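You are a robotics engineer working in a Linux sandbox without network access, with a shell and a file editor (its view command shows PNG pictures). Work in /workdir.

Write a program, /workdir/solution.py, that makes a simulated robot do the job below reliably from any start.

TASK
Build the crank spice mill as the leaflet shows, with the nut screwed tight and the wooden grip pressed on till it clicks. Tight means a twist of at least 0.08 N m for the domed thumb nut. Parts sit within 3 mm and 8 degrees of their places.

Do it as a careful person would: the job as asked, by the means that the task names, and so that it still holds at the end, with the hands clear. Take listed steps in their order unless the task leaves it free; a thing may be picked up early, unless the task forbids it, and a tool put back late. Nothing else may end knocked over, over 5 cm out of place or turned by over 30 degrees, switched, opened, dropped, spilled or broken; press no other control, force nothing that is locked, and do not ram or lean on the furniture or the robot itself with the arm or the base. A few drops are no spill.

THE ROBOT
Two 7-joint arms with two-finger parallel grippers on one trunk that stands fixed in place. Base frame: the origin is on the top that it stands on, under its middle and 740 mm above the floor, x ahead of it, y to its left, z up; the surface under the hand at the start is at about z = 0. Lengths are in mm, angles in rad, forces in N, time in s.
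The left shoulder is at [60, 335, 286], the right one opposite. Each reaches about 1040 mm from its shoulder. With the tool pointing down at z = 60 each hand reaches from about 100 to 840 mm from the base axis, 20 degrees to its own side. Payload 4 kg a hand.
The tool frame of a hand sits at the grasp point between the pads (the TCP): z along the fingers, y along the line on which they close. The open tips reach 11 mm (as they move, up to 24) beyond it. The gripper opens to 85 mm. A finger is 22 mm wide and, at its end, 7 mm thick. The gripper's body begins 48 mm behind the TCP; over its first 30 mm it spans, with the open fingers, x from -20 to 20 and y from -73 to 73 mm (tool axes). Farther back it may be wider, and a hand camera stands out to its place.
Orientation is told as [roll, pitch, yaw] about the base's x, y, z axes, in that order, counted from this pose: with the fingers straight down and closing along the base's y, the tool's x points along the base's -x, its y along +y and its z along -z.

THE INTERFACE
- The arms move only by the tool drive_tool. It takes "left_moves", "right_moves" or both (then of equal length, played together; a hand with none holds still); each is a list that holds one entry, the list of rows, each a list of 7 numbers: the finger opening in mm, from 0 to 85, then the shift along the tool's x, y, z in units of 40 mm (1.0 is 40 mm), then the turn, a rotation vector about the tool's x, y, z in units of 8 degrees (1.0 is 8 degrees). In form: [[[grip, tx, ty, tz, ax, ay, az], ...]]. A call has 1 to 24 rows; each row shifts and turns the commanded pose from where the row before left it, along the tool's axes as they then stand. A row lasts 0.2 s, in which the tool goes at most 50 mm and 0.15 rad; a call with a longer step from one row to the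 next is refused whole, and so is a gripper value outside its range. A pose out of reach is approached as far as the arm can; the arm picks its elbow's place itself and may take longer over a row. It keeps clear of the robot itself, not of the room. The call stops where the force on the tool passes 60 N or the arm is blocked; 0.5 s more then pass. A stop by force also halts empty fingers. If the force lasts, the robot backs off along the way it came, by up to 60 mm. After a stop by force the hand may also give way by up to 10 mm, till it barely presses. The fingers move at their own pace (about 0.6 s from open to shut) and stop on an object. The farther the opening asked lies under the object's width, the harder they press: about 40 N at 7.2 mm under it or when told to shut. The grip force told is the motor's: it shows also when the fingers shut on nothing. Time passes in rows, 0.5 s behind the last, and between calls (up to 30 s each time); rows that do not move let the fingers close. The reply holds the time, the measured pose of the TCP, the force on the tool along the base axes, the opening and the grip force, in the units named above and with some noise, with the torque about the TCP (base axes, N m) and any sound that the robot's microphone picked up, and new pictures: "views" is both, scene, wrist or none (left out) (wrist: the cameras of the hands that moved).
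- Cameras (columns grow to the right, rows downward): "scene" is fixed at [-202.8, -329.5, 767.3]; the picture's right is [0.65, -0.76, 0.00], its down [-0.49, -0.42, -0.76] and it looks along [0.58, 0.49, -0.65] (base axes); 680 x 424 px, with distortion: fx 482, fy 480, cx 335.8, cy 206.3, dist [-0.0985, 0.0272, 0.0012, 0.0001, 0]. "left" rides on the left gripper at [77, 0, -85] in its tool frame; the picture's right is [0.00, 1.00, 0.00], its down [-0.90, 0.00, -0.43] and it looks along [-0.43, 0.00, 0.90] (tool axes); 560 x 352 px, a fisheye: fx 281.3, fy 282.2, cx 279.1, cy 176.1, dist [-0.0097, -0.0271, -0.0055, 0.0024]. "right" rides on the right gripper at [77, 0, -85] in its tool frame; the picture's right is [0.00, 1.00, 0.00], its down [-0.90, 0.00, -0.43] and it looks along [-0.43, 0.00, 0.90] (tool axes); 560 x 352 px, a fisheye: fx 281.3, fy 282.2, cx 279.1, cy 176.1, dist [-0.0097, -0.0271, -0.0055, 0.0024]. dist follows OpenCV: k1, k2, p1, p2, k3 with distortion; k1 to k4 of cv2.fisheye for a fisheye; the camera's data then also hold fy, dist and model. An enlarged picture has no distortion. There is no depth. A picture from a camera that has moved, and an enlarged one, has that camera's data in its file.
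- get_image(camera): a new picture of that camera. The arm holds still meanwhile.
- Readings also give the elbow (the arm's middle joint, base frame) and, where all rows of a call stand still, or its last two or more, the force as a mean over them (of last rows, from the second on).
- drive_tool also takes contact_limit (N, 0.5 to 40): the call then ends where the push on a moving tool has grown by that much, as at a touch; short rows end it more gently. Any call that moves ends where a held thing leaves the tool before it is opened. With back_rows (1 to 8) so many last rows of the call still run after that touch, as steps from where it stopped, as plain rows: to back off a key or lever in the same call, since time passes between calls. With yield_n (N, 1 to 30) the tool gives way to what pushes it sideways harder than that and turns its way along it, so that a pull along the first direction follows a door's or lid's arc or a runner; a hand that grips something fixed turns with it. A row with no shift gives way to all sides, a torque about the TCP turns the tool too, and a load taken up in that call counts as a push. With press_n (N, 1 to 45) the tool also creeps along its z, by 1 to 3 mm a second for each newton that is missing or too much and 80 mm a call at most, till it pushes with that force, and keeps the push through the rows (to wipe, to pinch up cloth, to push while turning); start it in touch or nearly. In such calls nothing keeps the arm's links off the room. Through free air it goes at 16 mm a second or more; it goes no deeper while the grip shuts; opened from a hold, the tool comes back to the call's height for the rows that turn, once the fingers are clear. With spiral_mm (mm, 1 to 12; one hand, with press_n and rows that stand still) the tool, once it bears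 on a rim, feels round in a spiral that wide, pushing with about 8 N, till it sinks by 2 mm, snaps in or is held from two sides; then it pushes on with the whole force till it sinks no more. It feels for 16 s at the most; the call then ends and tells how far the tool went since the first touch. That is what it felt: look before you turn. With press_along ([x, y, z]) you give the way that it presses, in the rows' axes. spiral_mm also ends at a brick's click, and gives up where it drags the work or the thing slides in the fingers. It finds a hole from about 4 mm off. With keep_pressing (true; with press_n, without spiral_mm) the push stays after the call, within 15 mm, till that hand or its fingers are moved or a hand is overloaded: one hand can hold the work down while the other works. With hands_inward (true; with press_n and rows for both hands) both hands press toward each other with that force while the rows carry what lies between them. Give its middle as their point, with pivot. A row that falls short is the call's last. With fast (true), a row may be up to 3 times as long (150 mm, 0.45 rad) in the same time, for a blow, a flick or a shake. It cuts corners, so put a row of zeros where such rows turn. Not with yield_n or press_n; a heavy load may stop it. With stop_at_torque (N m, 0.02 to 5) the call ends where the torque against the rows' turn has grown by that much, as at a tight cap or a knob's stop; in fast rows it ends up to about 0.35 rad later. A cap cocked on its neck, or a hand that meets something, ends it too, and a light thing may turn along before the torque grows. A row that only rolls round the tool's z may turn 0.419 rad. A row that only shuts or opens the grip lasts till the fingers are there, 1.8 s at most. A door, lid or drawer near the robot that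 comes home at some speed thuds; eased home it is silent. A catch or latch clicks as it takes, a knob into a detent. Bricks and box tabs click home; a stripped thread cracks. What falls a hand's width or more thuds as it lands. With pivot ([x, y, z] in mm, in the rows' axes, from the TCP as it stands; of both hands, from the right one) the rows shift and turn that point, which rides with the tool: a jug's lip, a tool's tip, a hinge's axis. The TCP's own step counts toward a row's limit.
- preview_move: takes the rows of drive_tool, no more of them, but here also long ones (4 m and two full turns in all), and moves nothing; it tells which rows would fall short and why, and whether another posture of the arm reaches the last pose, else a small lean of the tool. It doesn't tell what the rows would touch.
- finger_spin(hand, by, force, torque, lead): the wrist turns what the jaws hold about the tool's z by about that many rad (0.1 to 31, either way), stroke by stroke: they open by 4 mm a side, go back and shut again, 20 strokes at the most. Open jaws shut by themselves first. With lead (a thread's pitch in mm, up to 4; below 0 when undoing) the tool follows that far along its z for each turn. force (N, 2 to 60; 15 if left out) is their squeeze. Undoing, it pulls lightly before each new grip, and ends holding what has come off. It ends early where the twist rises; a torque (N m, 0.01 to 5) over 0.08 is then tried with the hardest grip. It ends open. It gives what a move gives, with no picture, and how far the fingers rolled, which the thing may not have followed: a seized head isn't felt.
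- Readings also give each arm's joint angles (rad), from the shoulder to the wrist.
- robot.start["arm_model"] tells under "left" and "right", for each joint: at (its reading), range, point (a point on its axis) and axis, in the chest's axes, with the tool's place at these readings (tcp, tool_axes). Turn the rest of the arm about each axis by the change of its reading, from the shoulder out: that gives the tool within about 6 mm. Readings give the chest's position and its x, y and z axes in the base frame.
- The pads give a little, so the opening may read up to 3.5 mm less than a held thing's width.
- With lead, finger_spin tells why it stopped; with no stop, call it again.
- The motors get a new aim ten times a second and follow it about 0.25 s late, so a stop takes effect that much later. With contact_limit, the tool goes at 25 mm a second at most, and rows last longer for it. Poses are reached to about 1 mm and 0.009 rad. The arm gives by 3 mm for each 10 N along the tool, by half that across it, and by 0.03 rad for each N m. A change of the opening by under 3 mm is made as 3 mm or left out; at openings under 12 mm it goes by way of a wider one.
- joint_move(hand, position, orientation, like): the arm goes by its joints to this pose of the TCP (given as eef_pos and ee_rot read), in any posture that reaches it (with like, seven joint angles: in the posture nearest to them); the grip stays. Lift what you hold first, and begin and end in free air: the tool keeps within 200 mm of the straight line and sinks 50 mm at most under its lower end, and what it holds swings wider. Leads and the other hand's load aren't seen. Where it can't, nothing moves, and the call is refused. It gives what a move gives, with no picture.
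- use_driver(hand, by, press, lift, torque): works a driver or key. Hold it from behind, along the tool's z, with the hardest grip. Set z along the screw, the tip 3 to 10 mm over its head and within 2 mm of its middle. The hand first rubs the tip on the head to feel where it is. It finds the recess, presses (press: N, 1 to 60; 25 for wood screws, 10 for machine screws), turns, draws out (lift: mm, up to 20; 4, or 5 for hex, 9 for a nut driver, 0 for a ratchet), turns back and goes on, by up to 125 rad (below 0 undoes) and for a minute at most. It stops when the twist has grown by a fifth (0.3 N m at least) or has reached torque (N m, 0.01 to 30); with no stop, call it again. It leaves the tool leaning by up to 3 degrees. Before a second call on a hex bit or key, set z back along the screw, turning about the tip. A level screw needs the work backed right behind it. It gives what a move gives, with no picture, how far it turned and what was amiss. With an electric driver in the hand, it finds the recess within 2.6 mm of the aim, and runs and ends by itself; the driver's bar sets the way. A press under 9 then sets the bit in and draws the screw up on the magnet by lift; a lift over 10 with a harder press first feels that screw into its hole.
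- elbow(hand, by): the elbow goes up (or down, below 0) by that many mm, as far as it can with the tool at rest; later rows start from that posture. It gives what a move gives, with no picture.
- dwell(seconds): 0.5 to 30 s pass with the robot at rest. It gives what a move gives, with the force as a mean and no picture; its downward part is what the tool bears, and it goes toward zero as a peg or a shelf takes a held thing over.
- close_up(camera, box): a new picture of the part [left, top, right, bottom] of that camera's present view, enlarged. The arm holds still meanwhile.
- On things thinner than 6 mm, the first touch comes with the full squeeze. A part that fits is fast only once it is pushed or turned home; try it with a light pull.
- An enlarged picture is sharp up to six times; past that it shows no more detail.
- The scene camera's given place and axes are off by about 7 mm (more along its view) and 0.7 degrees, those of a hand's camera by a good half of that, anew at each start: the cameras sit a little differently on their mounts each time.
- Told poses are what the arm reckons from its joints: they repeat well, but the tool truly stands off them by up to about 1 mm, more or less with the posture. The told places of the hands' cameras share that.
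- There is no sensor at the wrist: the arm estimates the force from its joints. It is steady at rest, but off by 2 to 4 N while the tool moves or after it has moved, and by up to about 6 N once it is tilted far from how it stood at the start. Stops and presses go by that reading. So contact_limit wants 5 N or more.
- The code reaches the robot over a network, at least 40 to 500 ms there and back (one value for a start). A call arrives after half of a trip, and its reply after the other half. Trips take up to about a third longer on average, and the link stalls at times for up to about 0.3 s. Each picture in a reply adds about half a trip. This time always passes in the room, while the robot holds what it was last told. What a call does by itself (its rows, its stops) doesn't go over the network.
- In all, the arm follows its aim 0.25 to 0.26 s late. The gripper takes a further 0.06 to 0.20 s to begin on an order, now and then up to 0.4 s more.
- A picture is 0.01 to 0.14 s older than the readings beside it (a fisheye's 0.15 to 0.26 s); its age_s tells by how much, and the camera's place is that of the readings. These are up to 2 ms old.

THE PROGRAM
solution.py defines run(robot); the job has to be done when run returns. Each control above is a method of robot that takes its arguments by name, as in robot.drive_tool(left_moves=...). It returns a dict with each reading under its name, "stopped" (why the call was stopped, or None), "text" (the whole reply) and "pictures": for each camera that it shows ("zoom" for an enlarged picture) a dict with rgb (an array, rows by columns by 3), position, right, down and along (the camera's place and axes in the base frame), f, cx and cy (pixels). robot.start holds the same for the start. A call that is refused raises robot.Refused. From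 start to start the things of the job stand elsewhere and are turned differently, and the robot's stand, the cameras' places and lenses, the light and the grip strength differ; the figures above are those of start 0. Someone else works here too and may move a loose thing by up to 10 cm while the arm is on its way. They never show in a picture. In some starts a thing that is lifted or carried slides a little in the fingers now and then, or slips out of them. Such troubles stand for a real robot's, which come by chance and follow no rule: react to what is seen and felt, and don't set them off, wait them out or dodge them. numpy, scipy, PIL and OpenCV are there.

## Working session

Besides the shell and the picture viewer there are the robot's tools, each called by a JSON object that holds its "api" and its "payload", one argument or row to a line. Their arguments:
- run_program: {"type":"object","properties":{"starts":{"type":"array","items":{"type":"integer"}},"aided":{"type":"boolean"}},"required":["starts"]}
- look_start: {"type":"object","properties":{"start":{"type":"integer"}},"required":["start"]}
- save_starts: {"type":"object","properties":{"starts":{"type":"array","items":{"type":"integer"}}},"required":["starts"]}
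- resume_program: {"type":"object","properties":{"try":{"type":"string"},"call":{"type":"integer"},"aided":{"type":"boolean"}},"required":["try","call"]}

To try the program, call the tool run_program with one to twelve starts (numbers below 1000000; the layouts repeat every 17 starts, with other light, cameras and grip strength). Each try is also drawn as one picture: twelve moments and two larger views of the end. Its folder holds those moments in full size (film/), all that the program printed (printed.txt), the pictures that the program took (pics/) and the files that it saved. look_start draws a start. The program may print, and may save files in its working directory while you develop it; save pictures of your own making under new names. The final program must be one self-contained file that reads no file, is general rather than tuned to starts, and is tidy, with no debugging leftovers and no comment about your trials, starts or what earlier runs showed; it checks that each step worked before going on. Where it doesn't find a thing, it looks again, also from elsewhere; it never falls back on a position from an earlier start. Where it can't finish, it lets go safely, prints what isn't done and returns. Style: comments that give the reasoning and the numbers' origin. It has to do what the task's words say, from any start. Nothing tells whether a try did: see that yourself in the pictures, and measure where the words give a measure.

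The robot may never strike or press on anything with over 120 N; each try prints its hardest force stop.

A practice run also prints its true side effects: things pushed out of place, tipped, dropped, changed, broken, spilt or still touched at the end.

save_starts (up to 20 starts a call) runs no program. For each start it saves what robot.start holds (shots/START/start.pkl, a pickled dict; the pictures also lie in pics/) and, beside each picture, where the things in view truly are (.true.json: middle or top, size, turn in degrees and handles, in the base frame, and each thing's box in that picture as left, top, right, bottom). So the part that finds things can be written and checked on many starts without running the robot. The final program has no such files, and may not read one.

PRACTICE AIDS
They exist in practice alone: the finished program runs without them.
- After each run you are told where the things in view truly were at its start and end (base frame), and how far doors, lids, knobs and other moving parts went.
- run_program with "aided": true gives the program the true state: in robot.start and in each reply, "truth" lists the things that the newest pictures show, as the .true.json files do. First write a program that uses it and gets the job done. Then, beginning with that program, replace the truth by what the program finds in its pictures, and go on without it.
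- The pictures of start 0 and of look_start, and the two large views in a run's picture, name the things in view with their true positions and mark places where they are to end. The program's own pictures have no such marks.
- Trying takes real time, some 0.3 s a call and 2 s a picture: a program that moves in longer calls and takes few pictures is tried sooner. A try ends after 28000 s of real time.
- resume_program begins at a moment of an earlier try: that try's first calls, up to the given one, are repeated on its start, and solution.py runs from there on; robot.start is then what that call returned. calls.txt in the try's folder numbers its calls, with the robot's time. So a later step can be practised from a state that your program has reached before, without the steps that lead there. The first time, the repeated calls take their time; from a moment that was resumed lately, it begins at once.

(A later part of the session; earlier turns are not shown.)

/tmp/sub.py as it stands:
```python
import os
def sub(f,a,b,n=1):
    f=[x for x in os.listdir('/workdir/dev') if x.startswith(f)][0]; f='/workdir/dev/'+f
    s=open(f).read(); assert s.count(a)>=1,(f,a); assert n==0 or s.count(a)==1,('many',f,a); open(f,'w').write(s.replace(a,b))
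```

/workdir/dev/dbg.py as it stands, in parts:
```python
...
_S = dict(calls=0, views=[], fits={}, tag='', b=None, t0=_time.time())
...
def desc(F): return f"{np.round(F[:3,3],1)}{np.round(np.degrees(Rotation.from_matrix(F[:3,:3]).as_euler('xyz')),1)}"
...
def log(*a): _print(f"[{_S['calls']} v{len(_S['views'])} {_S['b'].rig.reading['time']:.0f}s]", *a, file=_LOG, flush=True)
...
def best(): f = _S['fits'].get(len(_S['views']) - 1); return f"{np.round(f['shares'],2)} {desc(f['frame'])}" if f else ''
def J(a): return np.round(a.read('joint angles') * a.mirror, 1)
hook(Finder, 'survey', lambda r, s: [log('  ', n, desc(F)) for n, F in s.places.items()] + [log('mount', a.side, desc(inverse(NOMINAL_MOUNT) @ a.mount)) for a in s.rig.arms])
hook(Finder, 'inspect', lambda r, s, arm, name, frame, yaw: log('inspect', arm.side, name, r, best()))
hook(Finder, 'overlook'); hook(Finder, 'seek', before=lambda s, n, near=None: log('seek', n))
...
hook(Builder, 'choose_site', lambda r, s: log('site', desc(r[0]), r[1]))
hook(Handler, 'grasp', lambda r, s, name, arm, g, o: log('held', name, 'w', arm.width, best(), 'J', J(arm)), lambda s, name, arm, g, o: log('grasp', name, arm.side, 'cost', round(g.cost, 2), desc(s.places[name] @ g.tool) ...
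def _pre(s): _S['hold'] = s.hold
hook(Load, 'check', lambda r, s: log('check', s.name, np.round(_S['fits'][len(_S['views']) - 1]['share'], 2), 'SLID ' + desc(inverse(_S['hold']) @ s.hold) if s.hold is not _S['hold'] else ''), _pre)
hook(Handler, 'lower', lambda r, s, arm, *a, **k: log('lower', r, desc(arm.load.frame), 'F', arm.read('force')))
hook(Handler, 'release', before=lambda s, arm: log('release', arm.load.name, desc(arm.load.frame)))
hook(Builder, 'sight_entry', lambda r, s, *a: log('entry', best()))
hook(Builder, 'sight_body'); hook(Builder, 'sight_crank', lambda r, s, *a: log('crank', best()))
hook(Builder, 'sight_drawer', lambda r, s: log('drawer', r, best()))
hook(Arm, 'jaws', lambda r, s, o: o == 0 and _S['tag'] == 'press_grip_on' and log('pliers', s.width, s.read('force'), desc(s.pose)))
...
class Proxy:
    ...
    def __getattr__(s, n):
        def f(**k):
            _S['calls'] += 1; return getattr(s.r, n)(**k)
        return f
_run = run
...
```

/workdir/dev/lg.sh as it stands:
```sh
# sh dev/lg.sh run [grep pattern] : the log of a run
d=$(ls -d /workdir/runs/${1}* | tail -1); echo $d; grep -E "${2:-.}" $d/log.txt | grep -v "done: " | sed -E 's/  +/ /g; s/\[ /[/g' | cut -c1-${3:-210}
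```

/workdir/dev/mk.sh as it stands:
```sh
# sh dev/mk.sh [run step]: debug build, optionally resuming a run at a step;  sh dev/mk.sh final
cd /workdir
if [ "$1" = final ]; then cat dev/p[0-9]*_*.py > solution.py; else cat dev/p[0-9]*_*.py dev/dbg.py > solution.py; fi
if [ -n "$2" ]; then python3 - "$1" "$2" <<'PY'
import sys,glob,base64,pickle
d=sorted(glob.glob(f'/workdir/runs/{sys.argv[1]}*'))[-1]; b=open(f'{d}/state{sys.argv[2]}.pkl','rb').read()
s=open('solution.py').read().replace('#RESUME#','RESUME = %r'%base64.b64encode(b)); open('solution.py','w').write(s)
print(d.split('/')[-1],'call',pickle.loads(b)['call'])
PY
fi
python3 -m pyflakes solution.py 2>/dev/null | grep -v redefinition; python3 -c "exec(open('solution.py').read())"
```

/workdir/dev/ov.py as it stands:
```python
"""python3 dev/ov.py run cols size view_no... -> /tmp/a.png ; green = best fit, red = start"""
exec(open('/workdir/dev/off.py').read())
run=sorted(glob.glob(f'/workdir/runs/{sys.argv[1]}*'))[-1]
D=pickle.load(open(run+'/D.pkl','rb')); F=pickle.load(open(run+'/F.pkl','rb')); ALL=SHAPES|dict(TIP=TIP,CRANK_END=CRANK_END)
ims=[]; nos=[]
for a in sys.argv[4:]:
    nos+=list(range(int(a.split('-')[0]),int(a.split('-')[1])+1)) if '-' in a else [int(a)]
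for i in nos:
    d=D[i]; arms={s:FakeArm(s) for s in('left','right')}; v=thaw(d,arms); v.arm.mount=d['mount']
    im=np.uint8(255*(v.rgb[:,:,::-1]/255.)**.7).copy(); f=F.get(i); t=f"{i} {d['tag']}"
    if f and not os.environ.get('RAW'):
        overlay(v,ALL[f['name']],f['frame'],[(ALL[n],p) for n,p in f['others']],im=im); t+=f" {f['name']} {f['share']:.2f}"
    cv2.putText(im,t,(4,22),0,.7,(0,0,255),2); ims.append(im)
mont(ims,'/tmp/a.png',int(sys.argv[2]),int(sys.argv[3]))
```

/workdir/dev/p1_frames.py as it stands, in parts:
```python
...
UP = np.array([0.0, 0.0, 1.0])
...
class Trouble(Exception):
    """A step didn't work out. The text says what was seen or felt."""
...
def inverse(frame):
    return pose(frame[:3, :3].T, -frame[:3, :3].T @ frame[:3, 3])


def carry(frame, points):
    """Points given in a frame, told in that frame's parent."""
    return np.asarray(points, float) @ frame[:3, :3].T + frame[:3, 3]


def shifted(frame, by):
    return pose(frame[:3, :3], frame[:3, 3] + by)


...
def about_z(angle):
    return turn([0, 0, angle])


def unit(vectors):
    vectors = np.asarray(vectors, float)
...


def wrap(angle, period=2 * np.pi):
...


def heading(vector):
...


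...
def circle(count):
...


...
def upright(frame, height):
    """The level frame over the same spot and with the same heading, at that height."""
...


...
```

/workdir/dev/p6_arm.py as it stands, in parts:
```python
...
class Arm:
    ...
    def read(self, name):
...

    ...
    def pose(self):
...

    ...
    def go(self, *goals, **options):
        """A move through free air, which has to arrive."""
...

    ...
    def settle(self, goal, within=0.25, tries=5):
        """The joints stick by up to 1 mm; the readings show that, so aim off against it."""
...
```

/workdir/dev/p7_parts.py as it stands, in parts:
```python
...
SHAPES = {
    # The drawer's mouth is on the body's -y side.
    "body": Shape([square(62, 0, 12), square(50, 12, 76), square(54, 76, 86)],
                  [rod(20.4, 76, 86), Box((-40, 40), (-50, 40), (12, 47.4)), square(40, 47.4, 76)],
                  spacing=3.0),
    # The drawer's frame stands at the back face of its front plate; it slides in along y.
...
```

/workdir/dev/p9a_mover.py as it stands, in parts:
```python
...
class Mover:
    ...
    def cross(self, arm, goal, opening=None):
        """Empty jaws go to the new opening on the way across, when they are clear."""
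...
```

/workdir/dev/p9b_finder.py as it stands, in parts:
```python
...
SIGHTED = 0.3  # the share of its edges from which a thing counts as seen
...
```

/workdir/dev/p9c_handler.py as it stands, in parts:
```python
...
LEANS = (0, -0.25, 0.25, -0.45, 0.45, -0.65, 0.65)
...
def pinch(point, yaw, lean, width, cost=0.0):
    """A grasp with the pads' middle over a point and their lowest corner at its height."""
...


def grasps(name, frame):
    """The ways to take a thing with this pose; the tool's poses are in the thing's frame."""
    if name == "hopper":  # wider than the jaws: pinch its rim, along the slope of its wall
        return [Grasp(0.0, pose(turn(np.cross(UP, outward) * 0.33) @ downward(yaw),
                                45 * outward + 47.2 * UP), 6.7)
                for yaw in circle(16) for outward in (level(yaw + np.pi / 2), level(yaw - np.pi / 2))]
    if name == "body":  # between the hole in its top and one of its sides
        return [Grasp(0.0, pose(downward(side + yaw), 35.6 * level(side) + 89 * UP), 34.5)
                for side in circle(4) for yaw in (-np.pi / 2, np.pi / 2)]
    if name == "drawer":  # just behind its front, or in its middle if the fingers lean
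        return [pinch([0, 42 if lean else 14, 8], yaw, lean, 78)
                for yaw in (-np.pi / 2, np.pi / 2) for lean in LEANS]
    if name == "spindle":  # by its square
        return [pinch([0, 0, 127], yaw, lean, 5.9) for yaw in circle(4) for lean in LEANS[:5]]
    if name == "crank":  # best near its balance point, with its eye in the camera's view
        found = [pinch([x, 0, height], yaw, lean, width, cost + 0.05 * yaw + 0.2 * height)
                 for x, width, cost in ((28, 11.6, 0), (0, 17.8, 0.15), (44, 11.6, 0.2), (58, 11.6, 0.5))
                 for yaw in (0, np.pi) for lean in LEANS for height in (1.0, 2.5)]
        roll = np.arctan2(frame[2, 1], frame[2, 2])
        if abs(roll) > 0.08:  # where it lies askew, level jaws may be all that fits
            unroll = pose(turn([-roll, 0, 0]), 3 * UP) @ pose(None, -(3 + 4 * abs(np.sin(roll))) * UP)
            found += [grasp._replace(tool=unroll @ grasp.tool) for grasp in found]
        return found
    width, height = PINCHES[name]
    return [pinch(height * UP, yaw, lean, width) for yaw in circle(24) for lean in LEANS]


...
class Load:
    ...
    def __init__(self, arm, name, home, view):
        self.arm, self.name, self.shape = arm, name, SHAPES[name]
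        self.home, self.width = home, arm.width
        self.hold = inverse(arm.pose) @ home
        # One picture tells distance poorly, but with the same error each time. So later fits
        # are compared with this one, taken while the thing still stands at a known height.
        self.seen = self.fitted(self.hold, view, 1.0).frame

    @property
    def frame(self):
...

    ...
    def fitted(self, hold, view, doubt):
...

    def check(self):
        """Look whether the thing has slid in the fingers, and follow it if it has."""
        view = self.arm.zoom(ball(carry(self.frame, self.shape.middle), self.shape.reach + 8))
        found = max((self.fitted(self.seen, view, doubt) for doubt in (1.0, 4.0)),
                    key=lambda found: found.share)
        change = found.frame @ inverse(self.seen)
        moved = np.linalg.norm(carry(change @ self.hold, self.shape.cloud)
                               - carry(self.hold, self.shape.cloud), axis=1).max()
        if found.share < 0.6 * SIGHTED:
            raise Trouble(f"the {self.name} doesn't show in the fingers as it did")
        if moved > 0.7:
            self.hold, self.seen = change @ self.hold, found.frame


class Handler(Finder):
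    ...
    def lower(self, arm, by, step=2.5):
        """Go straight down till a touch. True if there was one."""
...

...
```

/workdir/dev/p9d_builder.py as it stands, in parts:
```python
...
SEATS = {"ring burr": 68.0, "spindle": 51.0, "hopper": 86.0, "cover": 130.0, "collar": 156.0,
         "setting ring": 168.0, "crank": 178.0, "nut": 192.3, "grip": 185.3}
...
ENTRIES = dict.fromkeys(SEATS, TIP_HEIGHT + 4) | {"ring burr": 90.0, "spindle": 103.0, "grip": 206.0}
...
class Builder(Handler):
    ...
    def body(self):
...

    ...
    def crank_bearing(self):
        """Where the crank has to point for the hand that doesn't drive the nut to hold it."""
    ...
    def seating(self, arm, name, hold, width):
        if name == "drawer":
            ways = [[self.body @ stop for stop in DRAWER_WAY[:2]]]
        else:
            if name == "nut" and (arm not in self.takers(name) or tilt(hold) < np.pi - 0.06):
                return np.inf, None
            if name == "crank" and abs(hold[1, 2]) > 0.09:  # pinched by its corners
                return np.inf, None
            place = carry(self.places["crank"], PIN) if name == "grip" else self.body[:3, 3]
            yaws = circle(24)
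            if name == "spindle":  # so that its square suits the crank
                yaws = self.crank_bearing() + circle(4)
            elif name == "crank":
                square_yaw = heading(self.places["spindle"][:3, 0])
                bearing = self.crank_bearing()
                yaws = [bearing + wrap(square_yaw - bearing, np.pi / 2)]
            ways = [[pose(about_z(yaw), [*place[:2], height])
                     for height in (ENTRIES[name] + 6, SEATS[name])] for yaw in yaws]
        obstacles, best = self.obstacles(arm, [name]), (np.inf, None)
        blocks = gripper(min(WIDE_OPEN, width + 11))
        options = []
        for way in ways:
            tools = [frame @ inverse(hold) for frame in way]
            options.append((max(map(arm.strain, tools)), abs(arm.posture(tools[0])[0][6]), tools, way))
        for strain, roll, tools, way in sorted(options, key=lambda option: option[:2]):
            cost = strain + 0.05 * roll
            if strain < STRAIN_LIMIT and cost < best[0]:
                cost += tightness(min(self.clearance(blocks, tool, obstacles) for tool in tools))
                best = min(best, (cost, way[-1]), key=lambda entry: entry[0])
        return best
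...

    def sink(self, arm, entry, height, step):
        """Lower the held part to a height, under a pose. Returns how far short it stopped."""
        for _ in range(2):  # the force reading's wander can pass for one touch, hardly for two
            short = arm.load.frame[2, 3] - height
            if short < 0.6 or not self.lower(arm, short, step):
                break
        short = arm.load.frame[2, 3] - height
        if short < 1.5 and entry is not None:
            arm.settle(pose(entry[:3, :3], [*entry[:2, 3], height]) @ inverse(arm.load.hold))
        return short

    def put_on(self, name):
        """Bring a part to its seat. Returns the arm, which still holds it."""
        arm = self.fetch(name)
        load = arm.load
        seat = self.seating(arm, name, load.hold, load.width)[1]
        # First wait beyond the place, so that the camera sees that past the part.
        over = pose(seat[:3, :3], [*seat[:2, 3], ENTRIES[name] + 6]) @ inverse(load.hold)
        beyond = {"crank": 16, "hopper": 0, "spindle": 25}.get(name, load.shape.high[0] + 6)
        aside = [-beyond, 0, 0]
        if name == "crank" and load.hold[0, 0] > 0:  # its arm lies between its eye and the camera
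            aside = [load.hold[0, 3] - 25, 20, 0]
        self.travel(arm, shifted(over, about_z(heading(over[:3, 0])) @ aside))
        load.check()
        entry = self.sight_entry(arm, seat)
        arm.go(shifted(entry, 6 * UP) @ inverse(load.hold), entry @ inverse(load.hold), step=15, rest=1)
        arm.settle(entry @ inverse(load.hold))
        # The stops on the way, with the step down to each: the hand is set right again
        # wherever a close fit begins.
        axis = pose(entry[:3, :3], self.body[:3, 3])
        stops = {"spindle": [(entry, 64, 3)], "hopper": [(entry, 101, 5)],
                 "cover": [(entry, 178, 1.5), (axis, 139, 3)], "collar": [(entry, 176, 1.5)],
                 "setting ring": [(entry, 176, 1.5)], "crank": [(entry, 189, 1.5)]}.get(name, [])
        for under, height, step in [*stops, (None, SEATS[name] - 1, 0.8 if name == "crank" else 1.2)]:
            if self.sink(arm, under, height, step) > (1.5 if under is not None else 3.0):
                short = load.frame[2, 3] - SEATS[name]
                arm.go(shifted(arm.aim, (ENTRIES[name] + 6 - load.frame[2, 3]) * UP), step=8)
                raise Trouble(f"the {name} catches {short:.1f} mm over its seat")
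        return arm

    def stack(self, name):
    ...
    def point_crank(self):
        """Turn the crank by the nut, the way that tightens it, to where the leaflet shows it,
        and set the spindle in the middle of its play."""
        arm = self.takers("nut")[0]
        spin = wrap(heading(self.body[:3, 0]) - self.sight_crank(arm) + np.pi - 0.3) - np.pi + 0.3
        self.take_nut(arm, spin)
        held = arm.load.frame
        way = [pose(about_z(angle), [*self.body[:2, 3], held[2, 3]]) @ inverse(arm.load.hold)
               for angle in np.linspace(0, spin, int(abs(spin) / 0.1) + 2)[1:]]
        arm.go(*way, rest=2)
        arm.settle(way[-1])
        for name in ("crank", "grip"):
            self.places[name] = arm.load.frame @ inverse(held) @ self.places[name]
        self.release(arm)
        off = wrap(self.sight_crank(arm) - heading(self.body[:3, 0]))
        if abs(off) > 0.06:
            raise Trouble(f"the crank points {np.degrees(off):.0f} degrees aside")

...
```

```bash
cd /workdir; ls shots | head -30; cat shots/0/pics/*scene*.true.json | head -c 2500; echo; cat runs/025_start0/printed.txt | tail -30
```

```text
0
1
10
11
12
13
14
15
16
2
3
4
5
6
7
8
9
{"time_s": 0.0, "things": [{"name": "mill body", "centre": [433.0, 171.0, 43.0], "size": [125.0, 125.0, 86.0], "yaw": -81.0, "tilt": 0, "foot_top_z": [0.0, 86.0], "box": [311, 180, 384, 255]}, {"name": "grounds drawer", "centre": [266.0, 397.0, 24.0], "size": [88.0, 112.0, 39.0], "yaw": -94.0, "tilt": 0, "foot_top_z": [4.0, 43.0], "box": [202, 193, 257, 237]}, {"name": "ring burr", "centre": [274.0, 537.0, 19.0], "size": [52.0, 52.0, 30.0], "yaw": 164.0, "tilt": 0, "foot_top_z": [4.0, 34.0], "box": [182, 178, 205, 199]}, {"name": "burr spindle", "centre": [445.0, 384.0, 78.0], "size": [28.0, 28.0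, 147.0], "yaw": -94.0, "tilt": 0, "foot_top_z": [5.0, 152.0], "box": [281, 139, 292, 187]}, {"name": "brass hopper", "centre": [383.0, 489.0, 29.0], "size": [92.0, 92.0, 50.0], "yaw": -94.0, "tilt": 0, "foot_top_z": [4.0, 54.0], "box": [220, 156, 257, 189]}, {"name": "hopper cover", "centre": [260.0, 6.0, 17.0], "size": [92.0, 92.0, 26.0], "yaw": -94.0, "tilt": 0, "foot_top_z": [4.0, 30.0], "box": [332, 290, 380, 329]}, {"name": "spacer collar", "centre": [367.0, 25.0, 10.0], "size": [18.0, 18.0, 12.0], "yaw": -94.0, "tilt": 0, "foot_top_z": [4.0, 16.0], "box": [377, 269, 386, 279]}, {"name": "setting ring", "centre": [363.0, -30.0, 9.0], "size": [36.0, 36.0, 10.0], "yaw": -94.0, "tilt": 0, "foot_top_z": [4.0, 14.0], "box": [393, 280, 411, 297]}, {"name": "crank arm", "centre": [490.0, -120.0, 22.0], "size": [95.0, 18.0, 24.0], "yaw": -68.0, "tilt": 23, "foot_top_z": [-1.0, 45.0], "box": [449, 262, 478, 279]}, {"name": "domed thumb nut", "centre": [360.0, -88.0, 14.0], "size": [24.0, 24.0, 20.0], "yaw": -94.0, "tilt": 0, "foot_top_z": [4.0, 24.0], "box": [419, 297, 432, 311]}, {"name": "crank grip", "centre": [226.0, -95.0, 21.0], "size": [28.0, 28.0, 33.0], "yaw": -46.0, "tilt": 0, "foot_top_z": [4.0, 37.0], "box": [380, 339, 396, 357]}, {"name": "crank tray", "centre": [338.0, -29.0, 7.0], "size": [200.0, 300.0, 13.0], "yaw": -94.0, "tilt": 0, "foot_top_z": [0.0, 13.0], "box": [307, 235, 476, 374]}, {"name": "burr tray", "centre": [349.0, 441.0, 8.0], "size": [230.0, 300.0, 16.0], "yaw": -94.0, "tilt": 0, "foot_top_z": [0.0, 16.0], "box": [175, 153, 316, 249]}, {"name": "leaflet", "centre": [624.0, 164.0, 133.0], "size": [420.0, 193.0, 265.0], "yaw": -90.0, "tilt": 0, "foot_top_z": [0.0, 265.0], "box": [312, 64, 508, 250]}]}
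trouble: the crank catches 2.3 mm over its seat
trouble: the crank catches 4.2 mm over its seat
trouble: the crank catches 6.1 mm over its seat
trouble: the crank catches 7.7 mm over its seat
trouble: the crank catches 7.4 mm over its seat
not done: put the crank on; screw the nut tight; press the grip on; point the crank
```

```bash
cd /workdir; cat > /tmp/e1.py <<'EOF'
exec(open('/tmp/sub.py').read())
sub('p9c', '''    if name == "crank":  # best near its balance point, with its eye in the camera's view
        found = [pinch([x, 0, height], yaw, lean, width, cost + 0.05 * yaw + 0.2 * height)
                 for x, width, cost in ((28, 11.6, 0), (0, 17.8, 0.15), (44, 11.6, 0.2), (58, 11.6, 0.5))
                 for yaw in (0, np.pi) for lean in LEANS for height in (1.0, 2.5)]
''', '''    if name == "crank":  # best by its eye, with its whole length in the camera's view
        found = [pinch([x, 0, height], yaw, lean, 11.6 if x else 17.8,
                       x / 100 + 0.15 * (bool(x) == bool(yaw)) + 0.2 * height)
                 for x in (0, 28, 44, 58) for yaw in (0, np.pi) for lean in LEANS
                 for height in (1.0, 2.5)]
''')
sub('p9c', '''        self.hold = inverse(arm.pose) @ home
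        # One picture tells distance poorly, but with the same error each time. So later fits
        # are compared with this one, taken while the thing still stands at a known height.
        self.seen = self.fitted(self.hold, view, 1.0).frame
''', '''        self.hold = self.taken = inverse(arm.pose) @ home
        # One picture tells distance poorly, but with much the same error each time. So later
        # fits are compared with this one, made while the thing still stands at a known height.
        self.seen = self.fitted(self.taken, view, 1.0).frame
''')
sub('p9c', '''        found = max((self.fitted(self.seen, view, doubt) for doubt in (1.0, 4.0)),
                    key=lambda found: found.share)
        change = found.frame @ inverse(self.seen)
        moved = np.linalg.norm(carry(change @ self.hold, self.shape.cloud)
                               - carry(self.hold, self.shape.cloud), axis=1).max()
        if found.share < 0.6 * SIGHTED:
            raise Trouble(f"the {self.name} doesn't show in the fingers as it did")
        if moved > 0.7:
            self.hold, self.seen = change @ self.hold, found.frame
''', '''        found = max((self.fitted(start, view, doubt) for start, doubt in
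                     ((self.taken, 1.0), (self.taken, 4.0), (self.hold, 4.0))),
                    key=lambda found: found.share)
        if found.share < 0.6 * SIGHTED:
            raise Trouble(f"the {self.name} doesn't show in the fingers as it did")
        before, after = (carry(frame, self.shape.cloud) for frame in (self.seen, found.frame))
        across = np.cross(after - before, unit(before - self.arm.mount[:3, 3]))
        slid = np.linalg.norm(across, axis=1).mean() > 0.5
        self.hold = found.frame @ inverse(self.seen) @ self.taken if slid else self.taken
''')
sub('p9d', '''            yaws = circle(24)
            if name == "spindle":  # so that its square suits the crank
                yaws = self.crank_bearing() + circle(4)
            elif name == "crank":
                square_yaw = heading(self.places["spindle"][:3, 0])
                bearing = self.crank_bearing()
                yaws = [bearing + wrap(square_yaw - bearing, np.pi / 2)]
            ways = [[pose(about_z(yaw), [*place[:2], height])
                     for height in (ENTRIES[name] + 6, SEATS[name])] for yaw in yaws]
''', '''            ways = [[pose(about_z(yaw), [*place[:2], height])
                     for height in (ENTRIES[name] + 6, SEATS[name])] for yaw in circle(24)]
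            if name == "crank":  # the square may stand at any turn; it is turned on afterwards
                ways = [[pose(about_z(self.crank_bearing() + aside), place + height * UP)
                         for aside, height in ((-0.8, ENTRIES[name]), (0.8, ENTRIES[name]), (0, SEATS[name]))]]
''')
sub('p9d', '''    def sink(self, arm, entry, height, step):
        """Lower the held part to a height, under a pose. Returns how far short it stopped."""
        for _ in range(2):  # the force reading's wander can pass for one touch, hardly for two
            short = arm.load.frame[2, 3] - height
            if short < 0.6 or not self.lower(arm, short, step):
                break
        short = arm.load.frame[2, 3] - height
        if short < 1.5 and entry is not None:
            arm.settle(pose(entry[:3, :3], [*entry[:2, 3], height]) @ inverse(arm.load.hold))
        return short
''', '''    def sink(self, arm, height, step, slack):
        """Lower the held part to a height, give or take the slack. If it catches above that,
        lift it off again."""
        load = arm.load
        for _ in range(3):  # the force reading's wander can pass for a touch, but not each time
            self.lower(arm, load.frame[2, 3] - height + slack - 1.5, step)
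            if load.frame[2, 3] < height + slack:
                return
        short = load.frame[2, 3] - SEATS[load.name]
        arm.go(shifted(arm.aim, (ENTRIES[load.name] + 6 - load.frame[2, 3]) * UP), step=8)
        raise Trouble(f"the {load.name} catches {short:.1f} mm over its seat")
''')
sub('p9d', '''        for under, height, step in [*stops, (None, SEATS[name] - 1, 0.8 if name == "crank" else 1.2)]:
            if self.sink(arm, under, height, step) > (1.5 if under is not None else 3.0):
                short = load.frame[2, 3] - SEATS[name]
                arm.go(shifted(arm.aim, (ENTRIES[name] + 6 - load.frame[2, 3]) * UP), step=8)
                raise Trouble(f"the {name} catches {short:.1f} mm over its seat")
        return arm
''', '''        for under, height, step in stops:
            self.sink(arm, height, step, 1.5)
            arm.settle(upright(under, height) @ inverse(load.hold))
        # Nothing that a part could catch on lies less than 6 mm over its seat.
        self.sink(arm, SEATS[name], 0.8 if name == "crank" else 1.2, 3.5)
        if name == "crank":
            self.turn_on_axis(arm, wrap(heading(seat[:3, 0]) - heading(entry[:3, 0])), 1.0)
        return arm

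    def turn_on_axis(self, arm, spin, lift=0.0):
        """Turn a held part that sits on the spindle, with that in the middle of its play."""
        held = arm.load.frame
        start = upright(pose(held[:3, :3], self.body[:3, 3]), held[2, 3] + lift)
        way = [start @ pose(about_z(angle)) @ inverse(arm.load.hold)
               for angle in np.linspace(0, spin, int(abs(spin) / 0.1) + 2)]
        arm.go(*way, rest=2)
        arm.settle(way[-1], within=0.5)
''')
sub('p9d', '''        way = [pose(about_z(angle), [*self.body[:2, 3], held[2, 3]]) @ inverse(arm.load.hold)
               for angle in np.linspace(0, spin, int(abs(spin) / 0.1) + 2)[1:]]
        arm.go(*way, rest=2)
        arm.settle(way[-1])
''', '''        self.turn_on_axis(arm, spin)
''')
sub('p9d', '"crank": [(entry, 189, 1.5)]', '"crank": [(entry, 190, 1.5)]')
# truth diagnostics
sub('dbg', '''            _S['calls'] += 1; return getattr(s.r, n)(**k)
''', '''            _S['calls'] += 1; r = getattr(s.r, n)(**k)
            if r.get('truth'): _S['truth'] = {t['name']: t for t in (r['truth']['things'] if isinstance(r['truth'], dict) else r['truth'])}
            return r
''')
sub('dbg', '''def J(a):''', '''_LONG = {'body': 'mill body', 'drawer': 'grounds drawer', 'spindle': 'burr spindle', 'hopper': 'brass hopper', 'cover': 'hopper cover', 'collar': 'spacer collar', 'crank': 'crank arm', 'nut': 'domed thumb nut', 'grip': 'crank grip'}
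def T(name, F=None):
    t = _S.get('truth', {}).get(_LONG.get(name, name))
    if not t: return ''
    F = _S['b'].places.get(name) if F is None else F
    return f" TRUE d{np.round(np.array(t['centre']) - carry(F, SHAPES[name].middle), 1)} yaw {t['yaw']:.0f} tilt {t['tilt']}" if F is not None else f" TRUE {t['centre']}"
def J(a):''')
sub('dbg', "log('inspect', arm.side, name, r, best())", "log('inspect', arm.side, name, r, best(), T(name, _S['last'].frame))")
sub('dbg', "best(), 'J', J(arm))", "best(), 'J', J(arm), T(name, arm.load.frame))")
sub('dbg', "'SLID ' + desc(inverse(_S['hold']) @ s.hold) if s.hold is not _S['hold'] else '')", "'SLID ' + desc(inverse(s.taken) @ s.hold) if s.hold is not s.taken else '', T(s.name, s.frame))")
sub('dbg', "log('entry', best())", "log('entry', best(), T('crank' if a[0].load.name == 'grip' else 'spindle' if 'spindle' in s.built and a[0].load.name != 'hopper' else 'body'))")
sub('dbg', "log('crank', best())", "log('crank', best(), T('crank'), T('nut'), T('grip'))")
sub('dbg', "log('drawer', r, best())", "log('drawer', r, best(), T('drawer'))")
EOF
python3 /tmp/e1.py && sh dev/mk.sh 024 9
```

```text
024_start0 call 352
```

```bash
cd /workdir; python3 - <<'EOF'
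import pickle
f='runs/024_start0/state9.pkl'; s=pickle.load(open(f,'rb')); s['call']=392; pickle.dump(s,open(f,'wb'))
EOF
sh dev/mk.sh 024 9; sed -n '388,395p' runs/024_start0/calls.txt | cut -c1-150
```

```text
024_start0 call 392
388 772.7 s drive_tool
389 773.8 s drive_tool
390 776.5 s drive_tool
391 777.6 s drive_tool
392 779.1 s drive_tool
393 785.2 s drive_tool
394 786.6 s elbow
395 792.8 s drive_tool
```

{"api": "resume_program", "payload": {
  "try": "024_start0",
  "call": 392,
  "aided": true
}}

```text
start 0: the program ran to its end; ended at 1280 s after 177 calls; force stops 0; side effects: none; picture: runs/026_start0/film.png
truly, at the start (base frame, mm): mill body middle [433.0, 171.0, 43.0], turned -81.0 degrees; grounds drawer middle [266.0, 397.0, 24.0], turned -94.0 degrees; ring burr middle [274.0, 537.0, 19.0], turned 164.0 degrees; burr spindle middle [445.0, 384.0, 78.0], turned -94.0 degrees; brass hopper middle [383.0, 489.0, 29.0], turned -94.0 degrees; hopper cover middle [260.0, 6.0, 17.0], turned -94.0 degrees; spacer collar middle [367.0, 25.0, 10.0], turned -94.0 degrees; setting ring middle [363.0, -30.0, 9.0], turned -94.0 degrees; crank arm middle [490.0, -120.0, 22.0], turned -68.0 degrees; domed thumb nut middle [360.0, -88.0, 14.0], turned -94.0 degrees; crank grip middle [226.0, -95.0, 21.0], turned -46.0 degrees; crank tray middle [338.0, -29.0, 7.0], turned -94.0 degrees; burr tray middle [349.0, 441.0, 8.0], turned -94.0 degrees; leaflet middle [624.0, 164.0, 133.0], turned -90.0 degrees
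truly, at the end (base frame, mm): mill body middle [421.0, 172.0, 43.0], turned -90.0 degrees; grounds drawer middle [401.0, 172.0, 32.0], turned -90.0 degrees; burr spindle middle [422.0, 172.0, 125.0], turned -179.0 degrees; brass hopper middle [421.0, 173.0, 111.0], turned -154.0 degrees; hopper cover middle [421.0, 172.0, 143.0], turned -154.0 degrees; setting ring middle [422.0, 172.0, 174.0], turned -156.0 degrees; crank arm middle [423.0, 133.0, 187.0], turned -89.0 degrees; domed thumb nut middle [422.0, 172.0, 197.0], turned -171.0 degrees; crank grip middle [424.0, 92.0, 194.0], turned 3.0 degrees; burr tray middle [349.0, 441.0, 8.0], turned -94.0 degrees; crank tray middle [338.0, -29.0, 7.0], turned -94.0 degrees
the mill is built
```

```bash
cd /workdir; sh dev/lg.sh 026 . 220
```

```text
/workdir/runs/026_start0
[394 v0 779s] STEP 9 real 3s
[401 v3 793s] inspect left crank True [0.56 0.58 0.75] [471.9 -84.8 18.3][-21.1 10.7 -68.1] TRUE d[3.8 0.5 2. ] yaw -68 tilt 23
[401 v3 793s] grasp crank left cost 1.08 [490.9 -106. 39. ][158.7 -13.4 -58.8] open 26.6 strain 0.0
[412 v5 813s] held crank w 11.8 [0.64] [472. -84.9 18.9][-20.3 11.2 -68.1] J [-0.5 1. 0.2 1.3 0.4 0.9 -0.7] TRUE d[0.3 0.4 -0.4] yaw -68 tilt 23
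[415 v6 820s] check crank 0.61 TRUE d[0.3 0.4 -0.2] yaw -73 tilt 1
[416 v7 820s] entry [0.75] [420.3 171.9 51. ][0. 0. -67.5] TRUE d[0.7 0.1 0.7] yaw -162 tilt 0
[420 v7 827s] lower False [420.1 171.6 190.2][-0.2 0.1 -67.7] F [-0.9 -1.1 3.6]
[424 v7 835s] lower False [420.3 172.3 178. ][0. 0. -67.2] F [-0.5 -0.7 9. ]
[425 v7 837s] release crank [421.1 172.1 179.4][-0.1 0.2 -72.7]
[427 v7 840s] STEP 10 real 100s
[432 v9 849s] crank [0.6 0.54] [421.3 172.4 180.6][1.2 8.1 -71.6] TRUE d[-0.6 0.4 -0.1] yaw -71 tilt 8 TRUE d[0.1 -0.5 0. ] yaw -94 tilt 0 TRUE d[0.6 -1.2 0.5] yaw -46 tilt 0
[436 v11 857s] inspect left nut True [0.56 0.61] [359.9 -88.2 4. ][0. 0. 0.] TRUE d[0.1 0.2 0. ] yaw -94 tilt 0
[436 v11 857s] grasp nut left cost 0.0 [359.9 -88.2 29.5][180. 0. 45.] open 38.3 strain 0.0
[442 v13 864s] held nut w 23.7 [0.69] [360. -88.4 3.6][1.8 -1.7 -0.1] J [-1. 0.8 -0. 1.6 0. 0.7 1.7] TRUE d[-0. 0.4 0.1] yaw -94 tilt 0
[445 v14 871s] check nut 0.69 TRUE d[-0.1 0.1 -0.2] yaw -153 tilt 0
[446 v15 871s] entry [0.68] [420.8 172.2 51. ][0. 0. -87.1] TRUE d[0.2 -0.2 0.7] yaw -162 tilt 0
[453 v15 882s] lower True [420.5 172.2 192.3][-0.2 0. -60.3] F [-0.6 -4.4 3.7]
[463 v15 949s] spin 12.008 [421.7 172.9 216.1][180. 0.5 -162.9] 35.1 [0.65, 0.2, 0.17]
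[465 v15 1006s] spin 12.008 [421.5 173.3 214.2][-179.3 -0.2 -130.6] 35.5 [0.51, -0.16, 0.05]
[471 v15 1069s] spin 12.008 [420.7 172.3 212.9][179.8 0.2 -98.8] 35.9 [0.2, 0.0, 0.02]
[472 v15 1085s] STOP finger_spin the twist at the wrist rose to the torque asked for
[472 v15 1085s] spin 2.129 [420.8 171.8 212.5][179.7 -0.1 -171.8] 35.9 [0.17, -0.36, 0.08]
[476 v15 1100s] STOP finger_spin the twist at the wrist rose to the torque asked for
[476 v15 1100s] spin 0.297 [421.6 172.2 212.7][179.7 -0.1 171.2] 35.5 [0.4, -0.15, 0.05]
[487 v17 1126s] crank [0.63 0.52] [423.2 171.8 179.4][-0.3 2.7 -74.8] TRUE d[-0.5 -0.2 -0.5] yaw -75 tilt 2 TRUE d[1.9 -0.3 -0. ] yaw -162 tilt 1 TRUE d[0.6 -1.2 0.5] yaw -46 tilt 0
[487 v17 1126s] STEP 11 real 1008s
[494 v19 1139s] inspect left grip True [0.48 0.44] [225.8 -95. 4. ][0. 0. 0.] TRUE d[0.2 -0. 0.5] yaw -46 tilt 0
[494 v19 1139s] grasp grip left cost 0.0 [225.8 -95. 37.2][180. 0. -90.] open 42.8 strain 0.0
[506 v21 1154s] held grip w 27.8 [0.56] [226. -95.1 4.1][-1.7 -0.2 -0.3] J [-1.1 0.7 0.2 1.8 -0.2 0.6 -0.2] TRUE d[-0. -0.5 1. ] yaw -46 tilt 0
[509 v22 1161s] check grip 0.56 TRUE d[0.8 0.2 0.7] yaw 14 tilt 0
[510 v23 1161s] entry [0.5] [422.9 171.6 179.4][-0.3 2.7 -74.8] TRUE d[-0.5 -0.2 -0.5] yaw -75 tilt 2
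[517 v23 1173s] lower False [443.3 95.7 183.3][0.5 0.3 60. ] F [-0.4 -3.5 2.6]
[517 v23 1173s] release grip [443.3 95.7 183.3][0.5 0.3 60. ]
[535 v23 1214s] HEARD ['heard: snap']
[535 v23 1214s] pliers 39.2 [1.9 -2.2 -3.5] [445.8 87.7 195.5][-90.1 -0.1 16. ]
[539 v23 1223s] STEP 12 real 1132s
[547 v25 1243s] crank [0.49 0.54] [423.3 171.6 179.9][-0.6 5.2 -78.5] TRUE d[-0.2 -0. -1.4] yaw -78 tilt 6 TRUE d[1.9 -1.3 1. ] yaw -161 tilt 1 TRUE d[0.2 0.4 -3. ] yaw 14 tilt 6
[547 v25 1243s] grasp nut left cost 0.0 [421.1 172.3 212.5][180. 0. -18.8] open 38.3 strain 0.0
[555 v27 1255s] held nut w 23.7 [0.67] [422.5 171. 187.3][0.6 1.2 -0. ] J [-0.3 0.3 0.1 1.8 -0. 1. 0.1] TRUE d[0.7 0. 1.2] yaw -161 tilt 1
[560 v27 1261s] release nut [421.4 172. 186.8][0. 0. -10.8]
[567 v29 1273s] crank [0.48 0.6 ] [422.6 172.2 179.3][1.3 3.7 -88.6] TRUE d[-0.2 -0.1 -1.8] yaw -89 tilt 5 TRUE d[0.6 -0. 0.2] yaw -171 tilt 0 TRUE d[0.6 -1.1 -4.3] yaw 3 tilt 5
[567 v29 1273s] STEP 13 real 1206s
[569 v29 1280s] STEP 14 real 1211s
[569 v29 1280s] the mill is built
```

View /workdir/runs/026_start0/film.png

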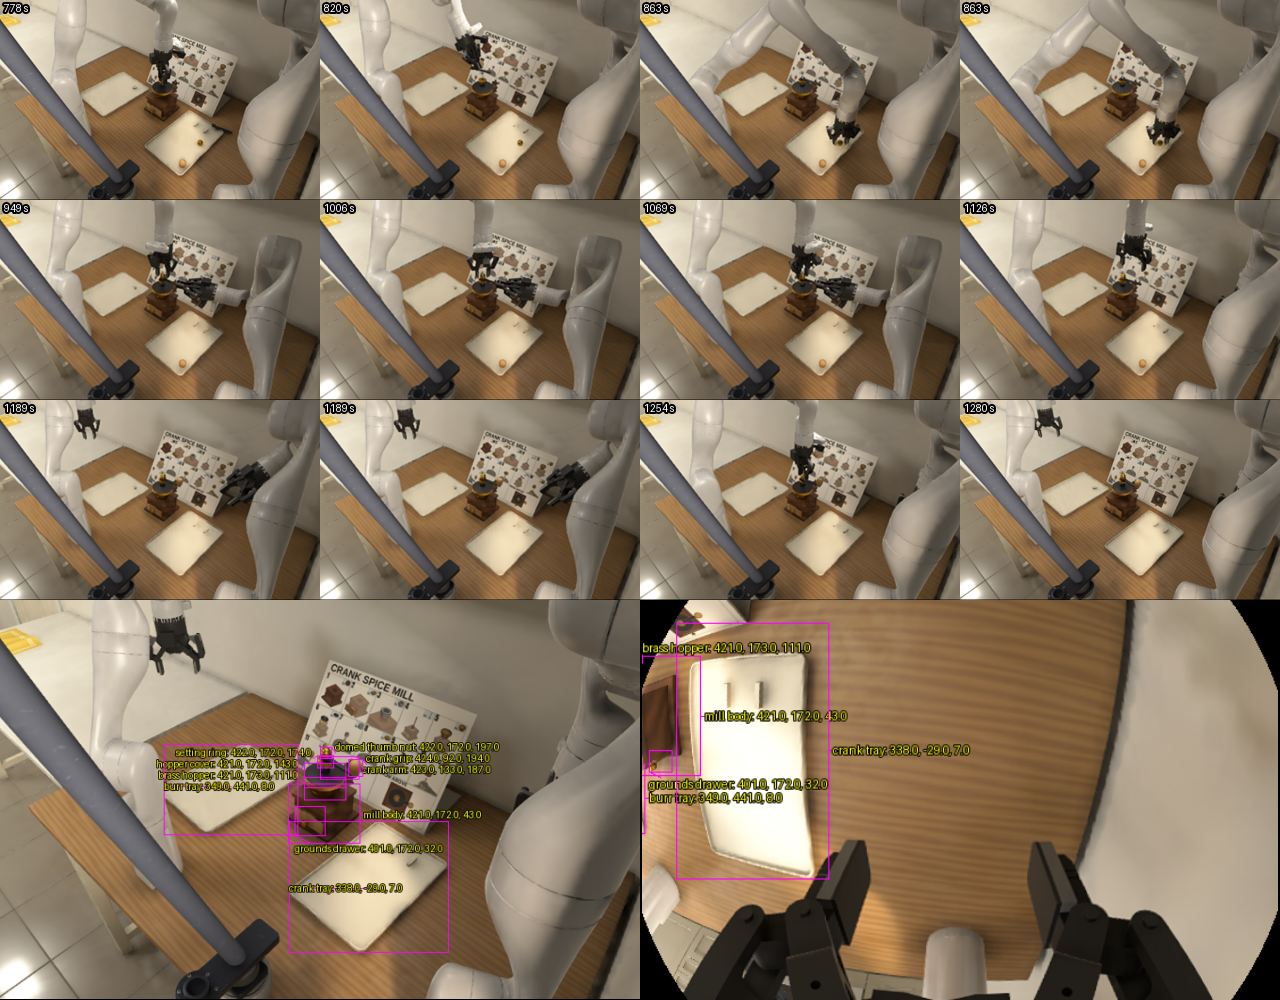

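```bash
cd /workdir; OMP_NUM_THREADS=1 RAW=1 python3 dev/ov.py 026 3 520 15 16 22 23 27 28
```

```text
(no output)
```

View /tmp/a.png

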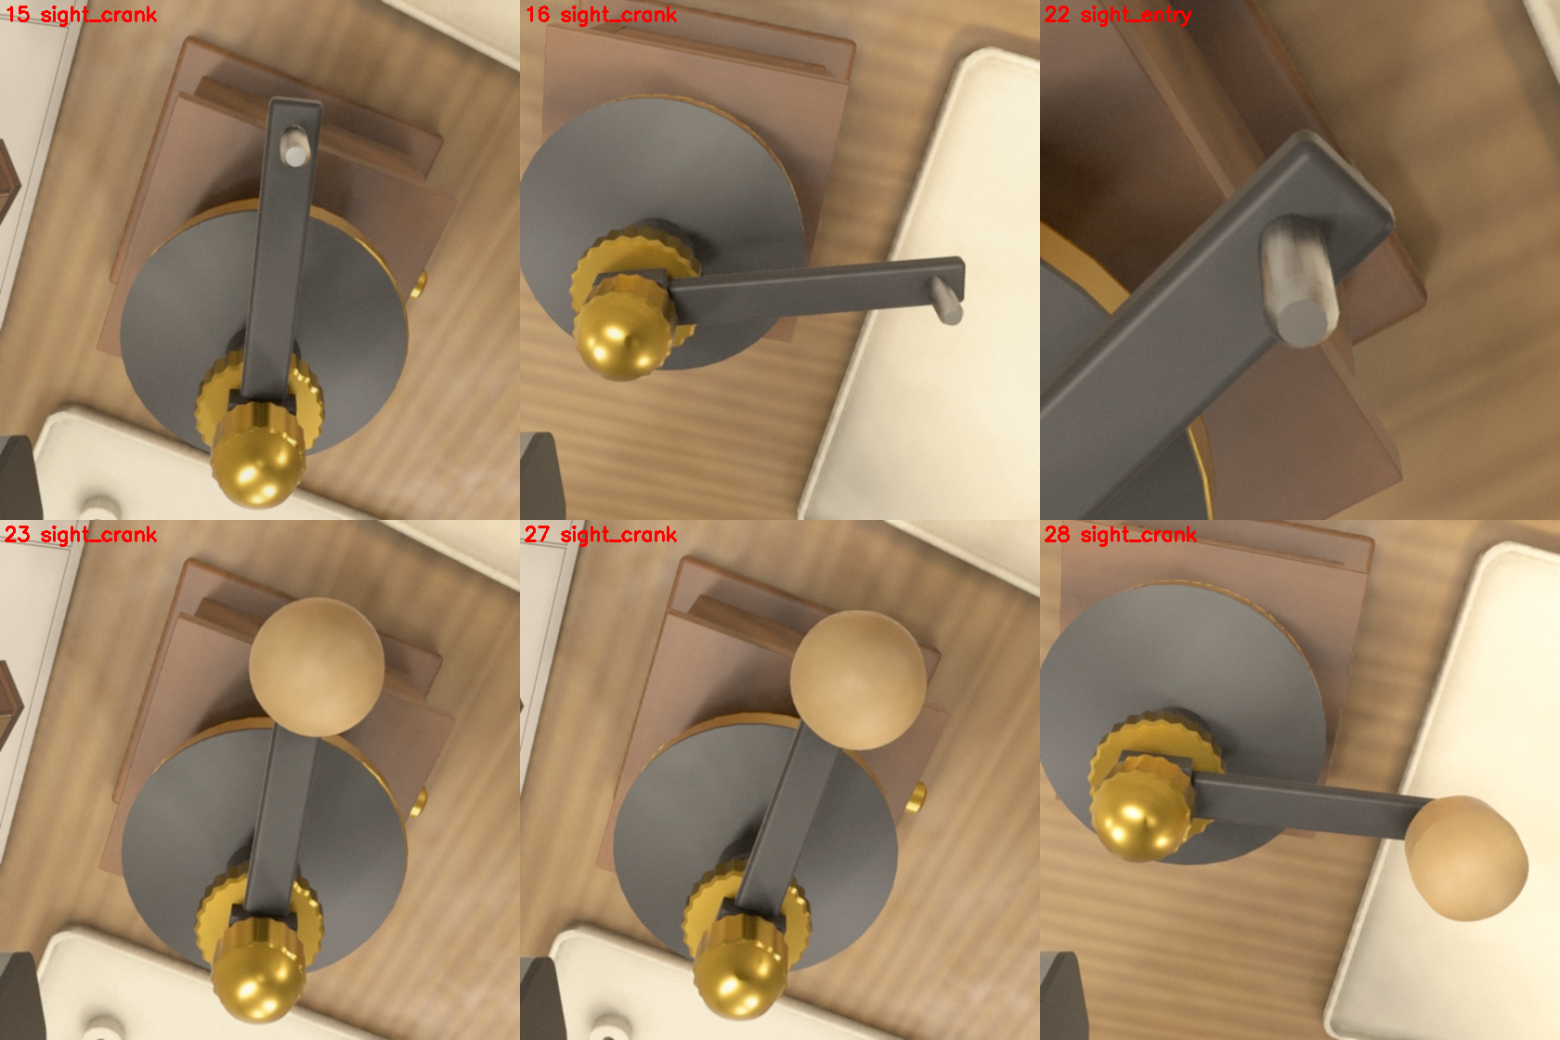

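```bash
cd /workdir; for d in runs/02[01]*; do echo $d $(stat -c '%y' $d/solution.py | cut -c12-19) $(stat -c '%y' $d/calls.txt | cut -c12-19) $(tail -1 $d/calls.txt); done; nproc; df -h /workdir | tail -1; du -sh runs; du -sh runs/026*/* 
```

```text
runs/020_start19 20:36:45 00:00:00 57 103.0 s get_image
runs/020_start20 20:36:34 00:00:00 59 114.6 s get_image
runs/020_start21 20:36:35 00:00:00 59 110.5 s get_image
runs/020_start23 20:36:34 00:00:00 57 127.1 s get_image
runs/020_start24 20:36:44 00:00:00 58 111.3 s get_image
runs/020_start25 20:36:44 00:00:00 59 129.4 s get_image
runs/020_start26 20:36:34 00:00:00 56 106.0 s get_image
runs/021_start27 20:38:43 00:00:00 58 109.1 s get_image
runs/021_start28 20:38:53 00:00:00 59 114.9 s get_image
runs/021_start29 20:38:43 00:00:00 59 127.5 s get_image
runs/021_start30 20:38:51 00:00:00 57 128.8 s get_image
runs/021_start31 20:38:52 00:00:00 57 114.8 s get_image
runs/021_start32 20:38:42 00:00:00 59 125.9 s get_image
runs/021_start33 20:38:42 00:00:00 57 117.1 s get_image
2
/dev/vda        252G  2.4G   79G   3% /
943M	runs
11M	runs/026_start0/D.pkl
12K	runs/026_start0/F.pkl
16K	runs/026_start0/calls.txt
3.3M	runs/026_start0/film
1.4M	runs/026_start0/film.png
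8.0K	runs/026_start0/log.txt
12M	runs/026_start0/pics
4.0K	runs/026_start0/printed.txt
116K	runs/026_start0/solution.py
4.0K	runs/026_start0/state10.pkl
4.0K	runs/026_start0/state11.pkl
4.0K	runs/026_start0/state12.pkl
4.0K	runs/026_start0/state13.pkl
4.0K	runs/026_start0/state14.pkl
4.0K	runs/026_start0/state9.pkl
```

```bash
cd /workdir; sh dev/mk.sh
```

```text
(no output)
```

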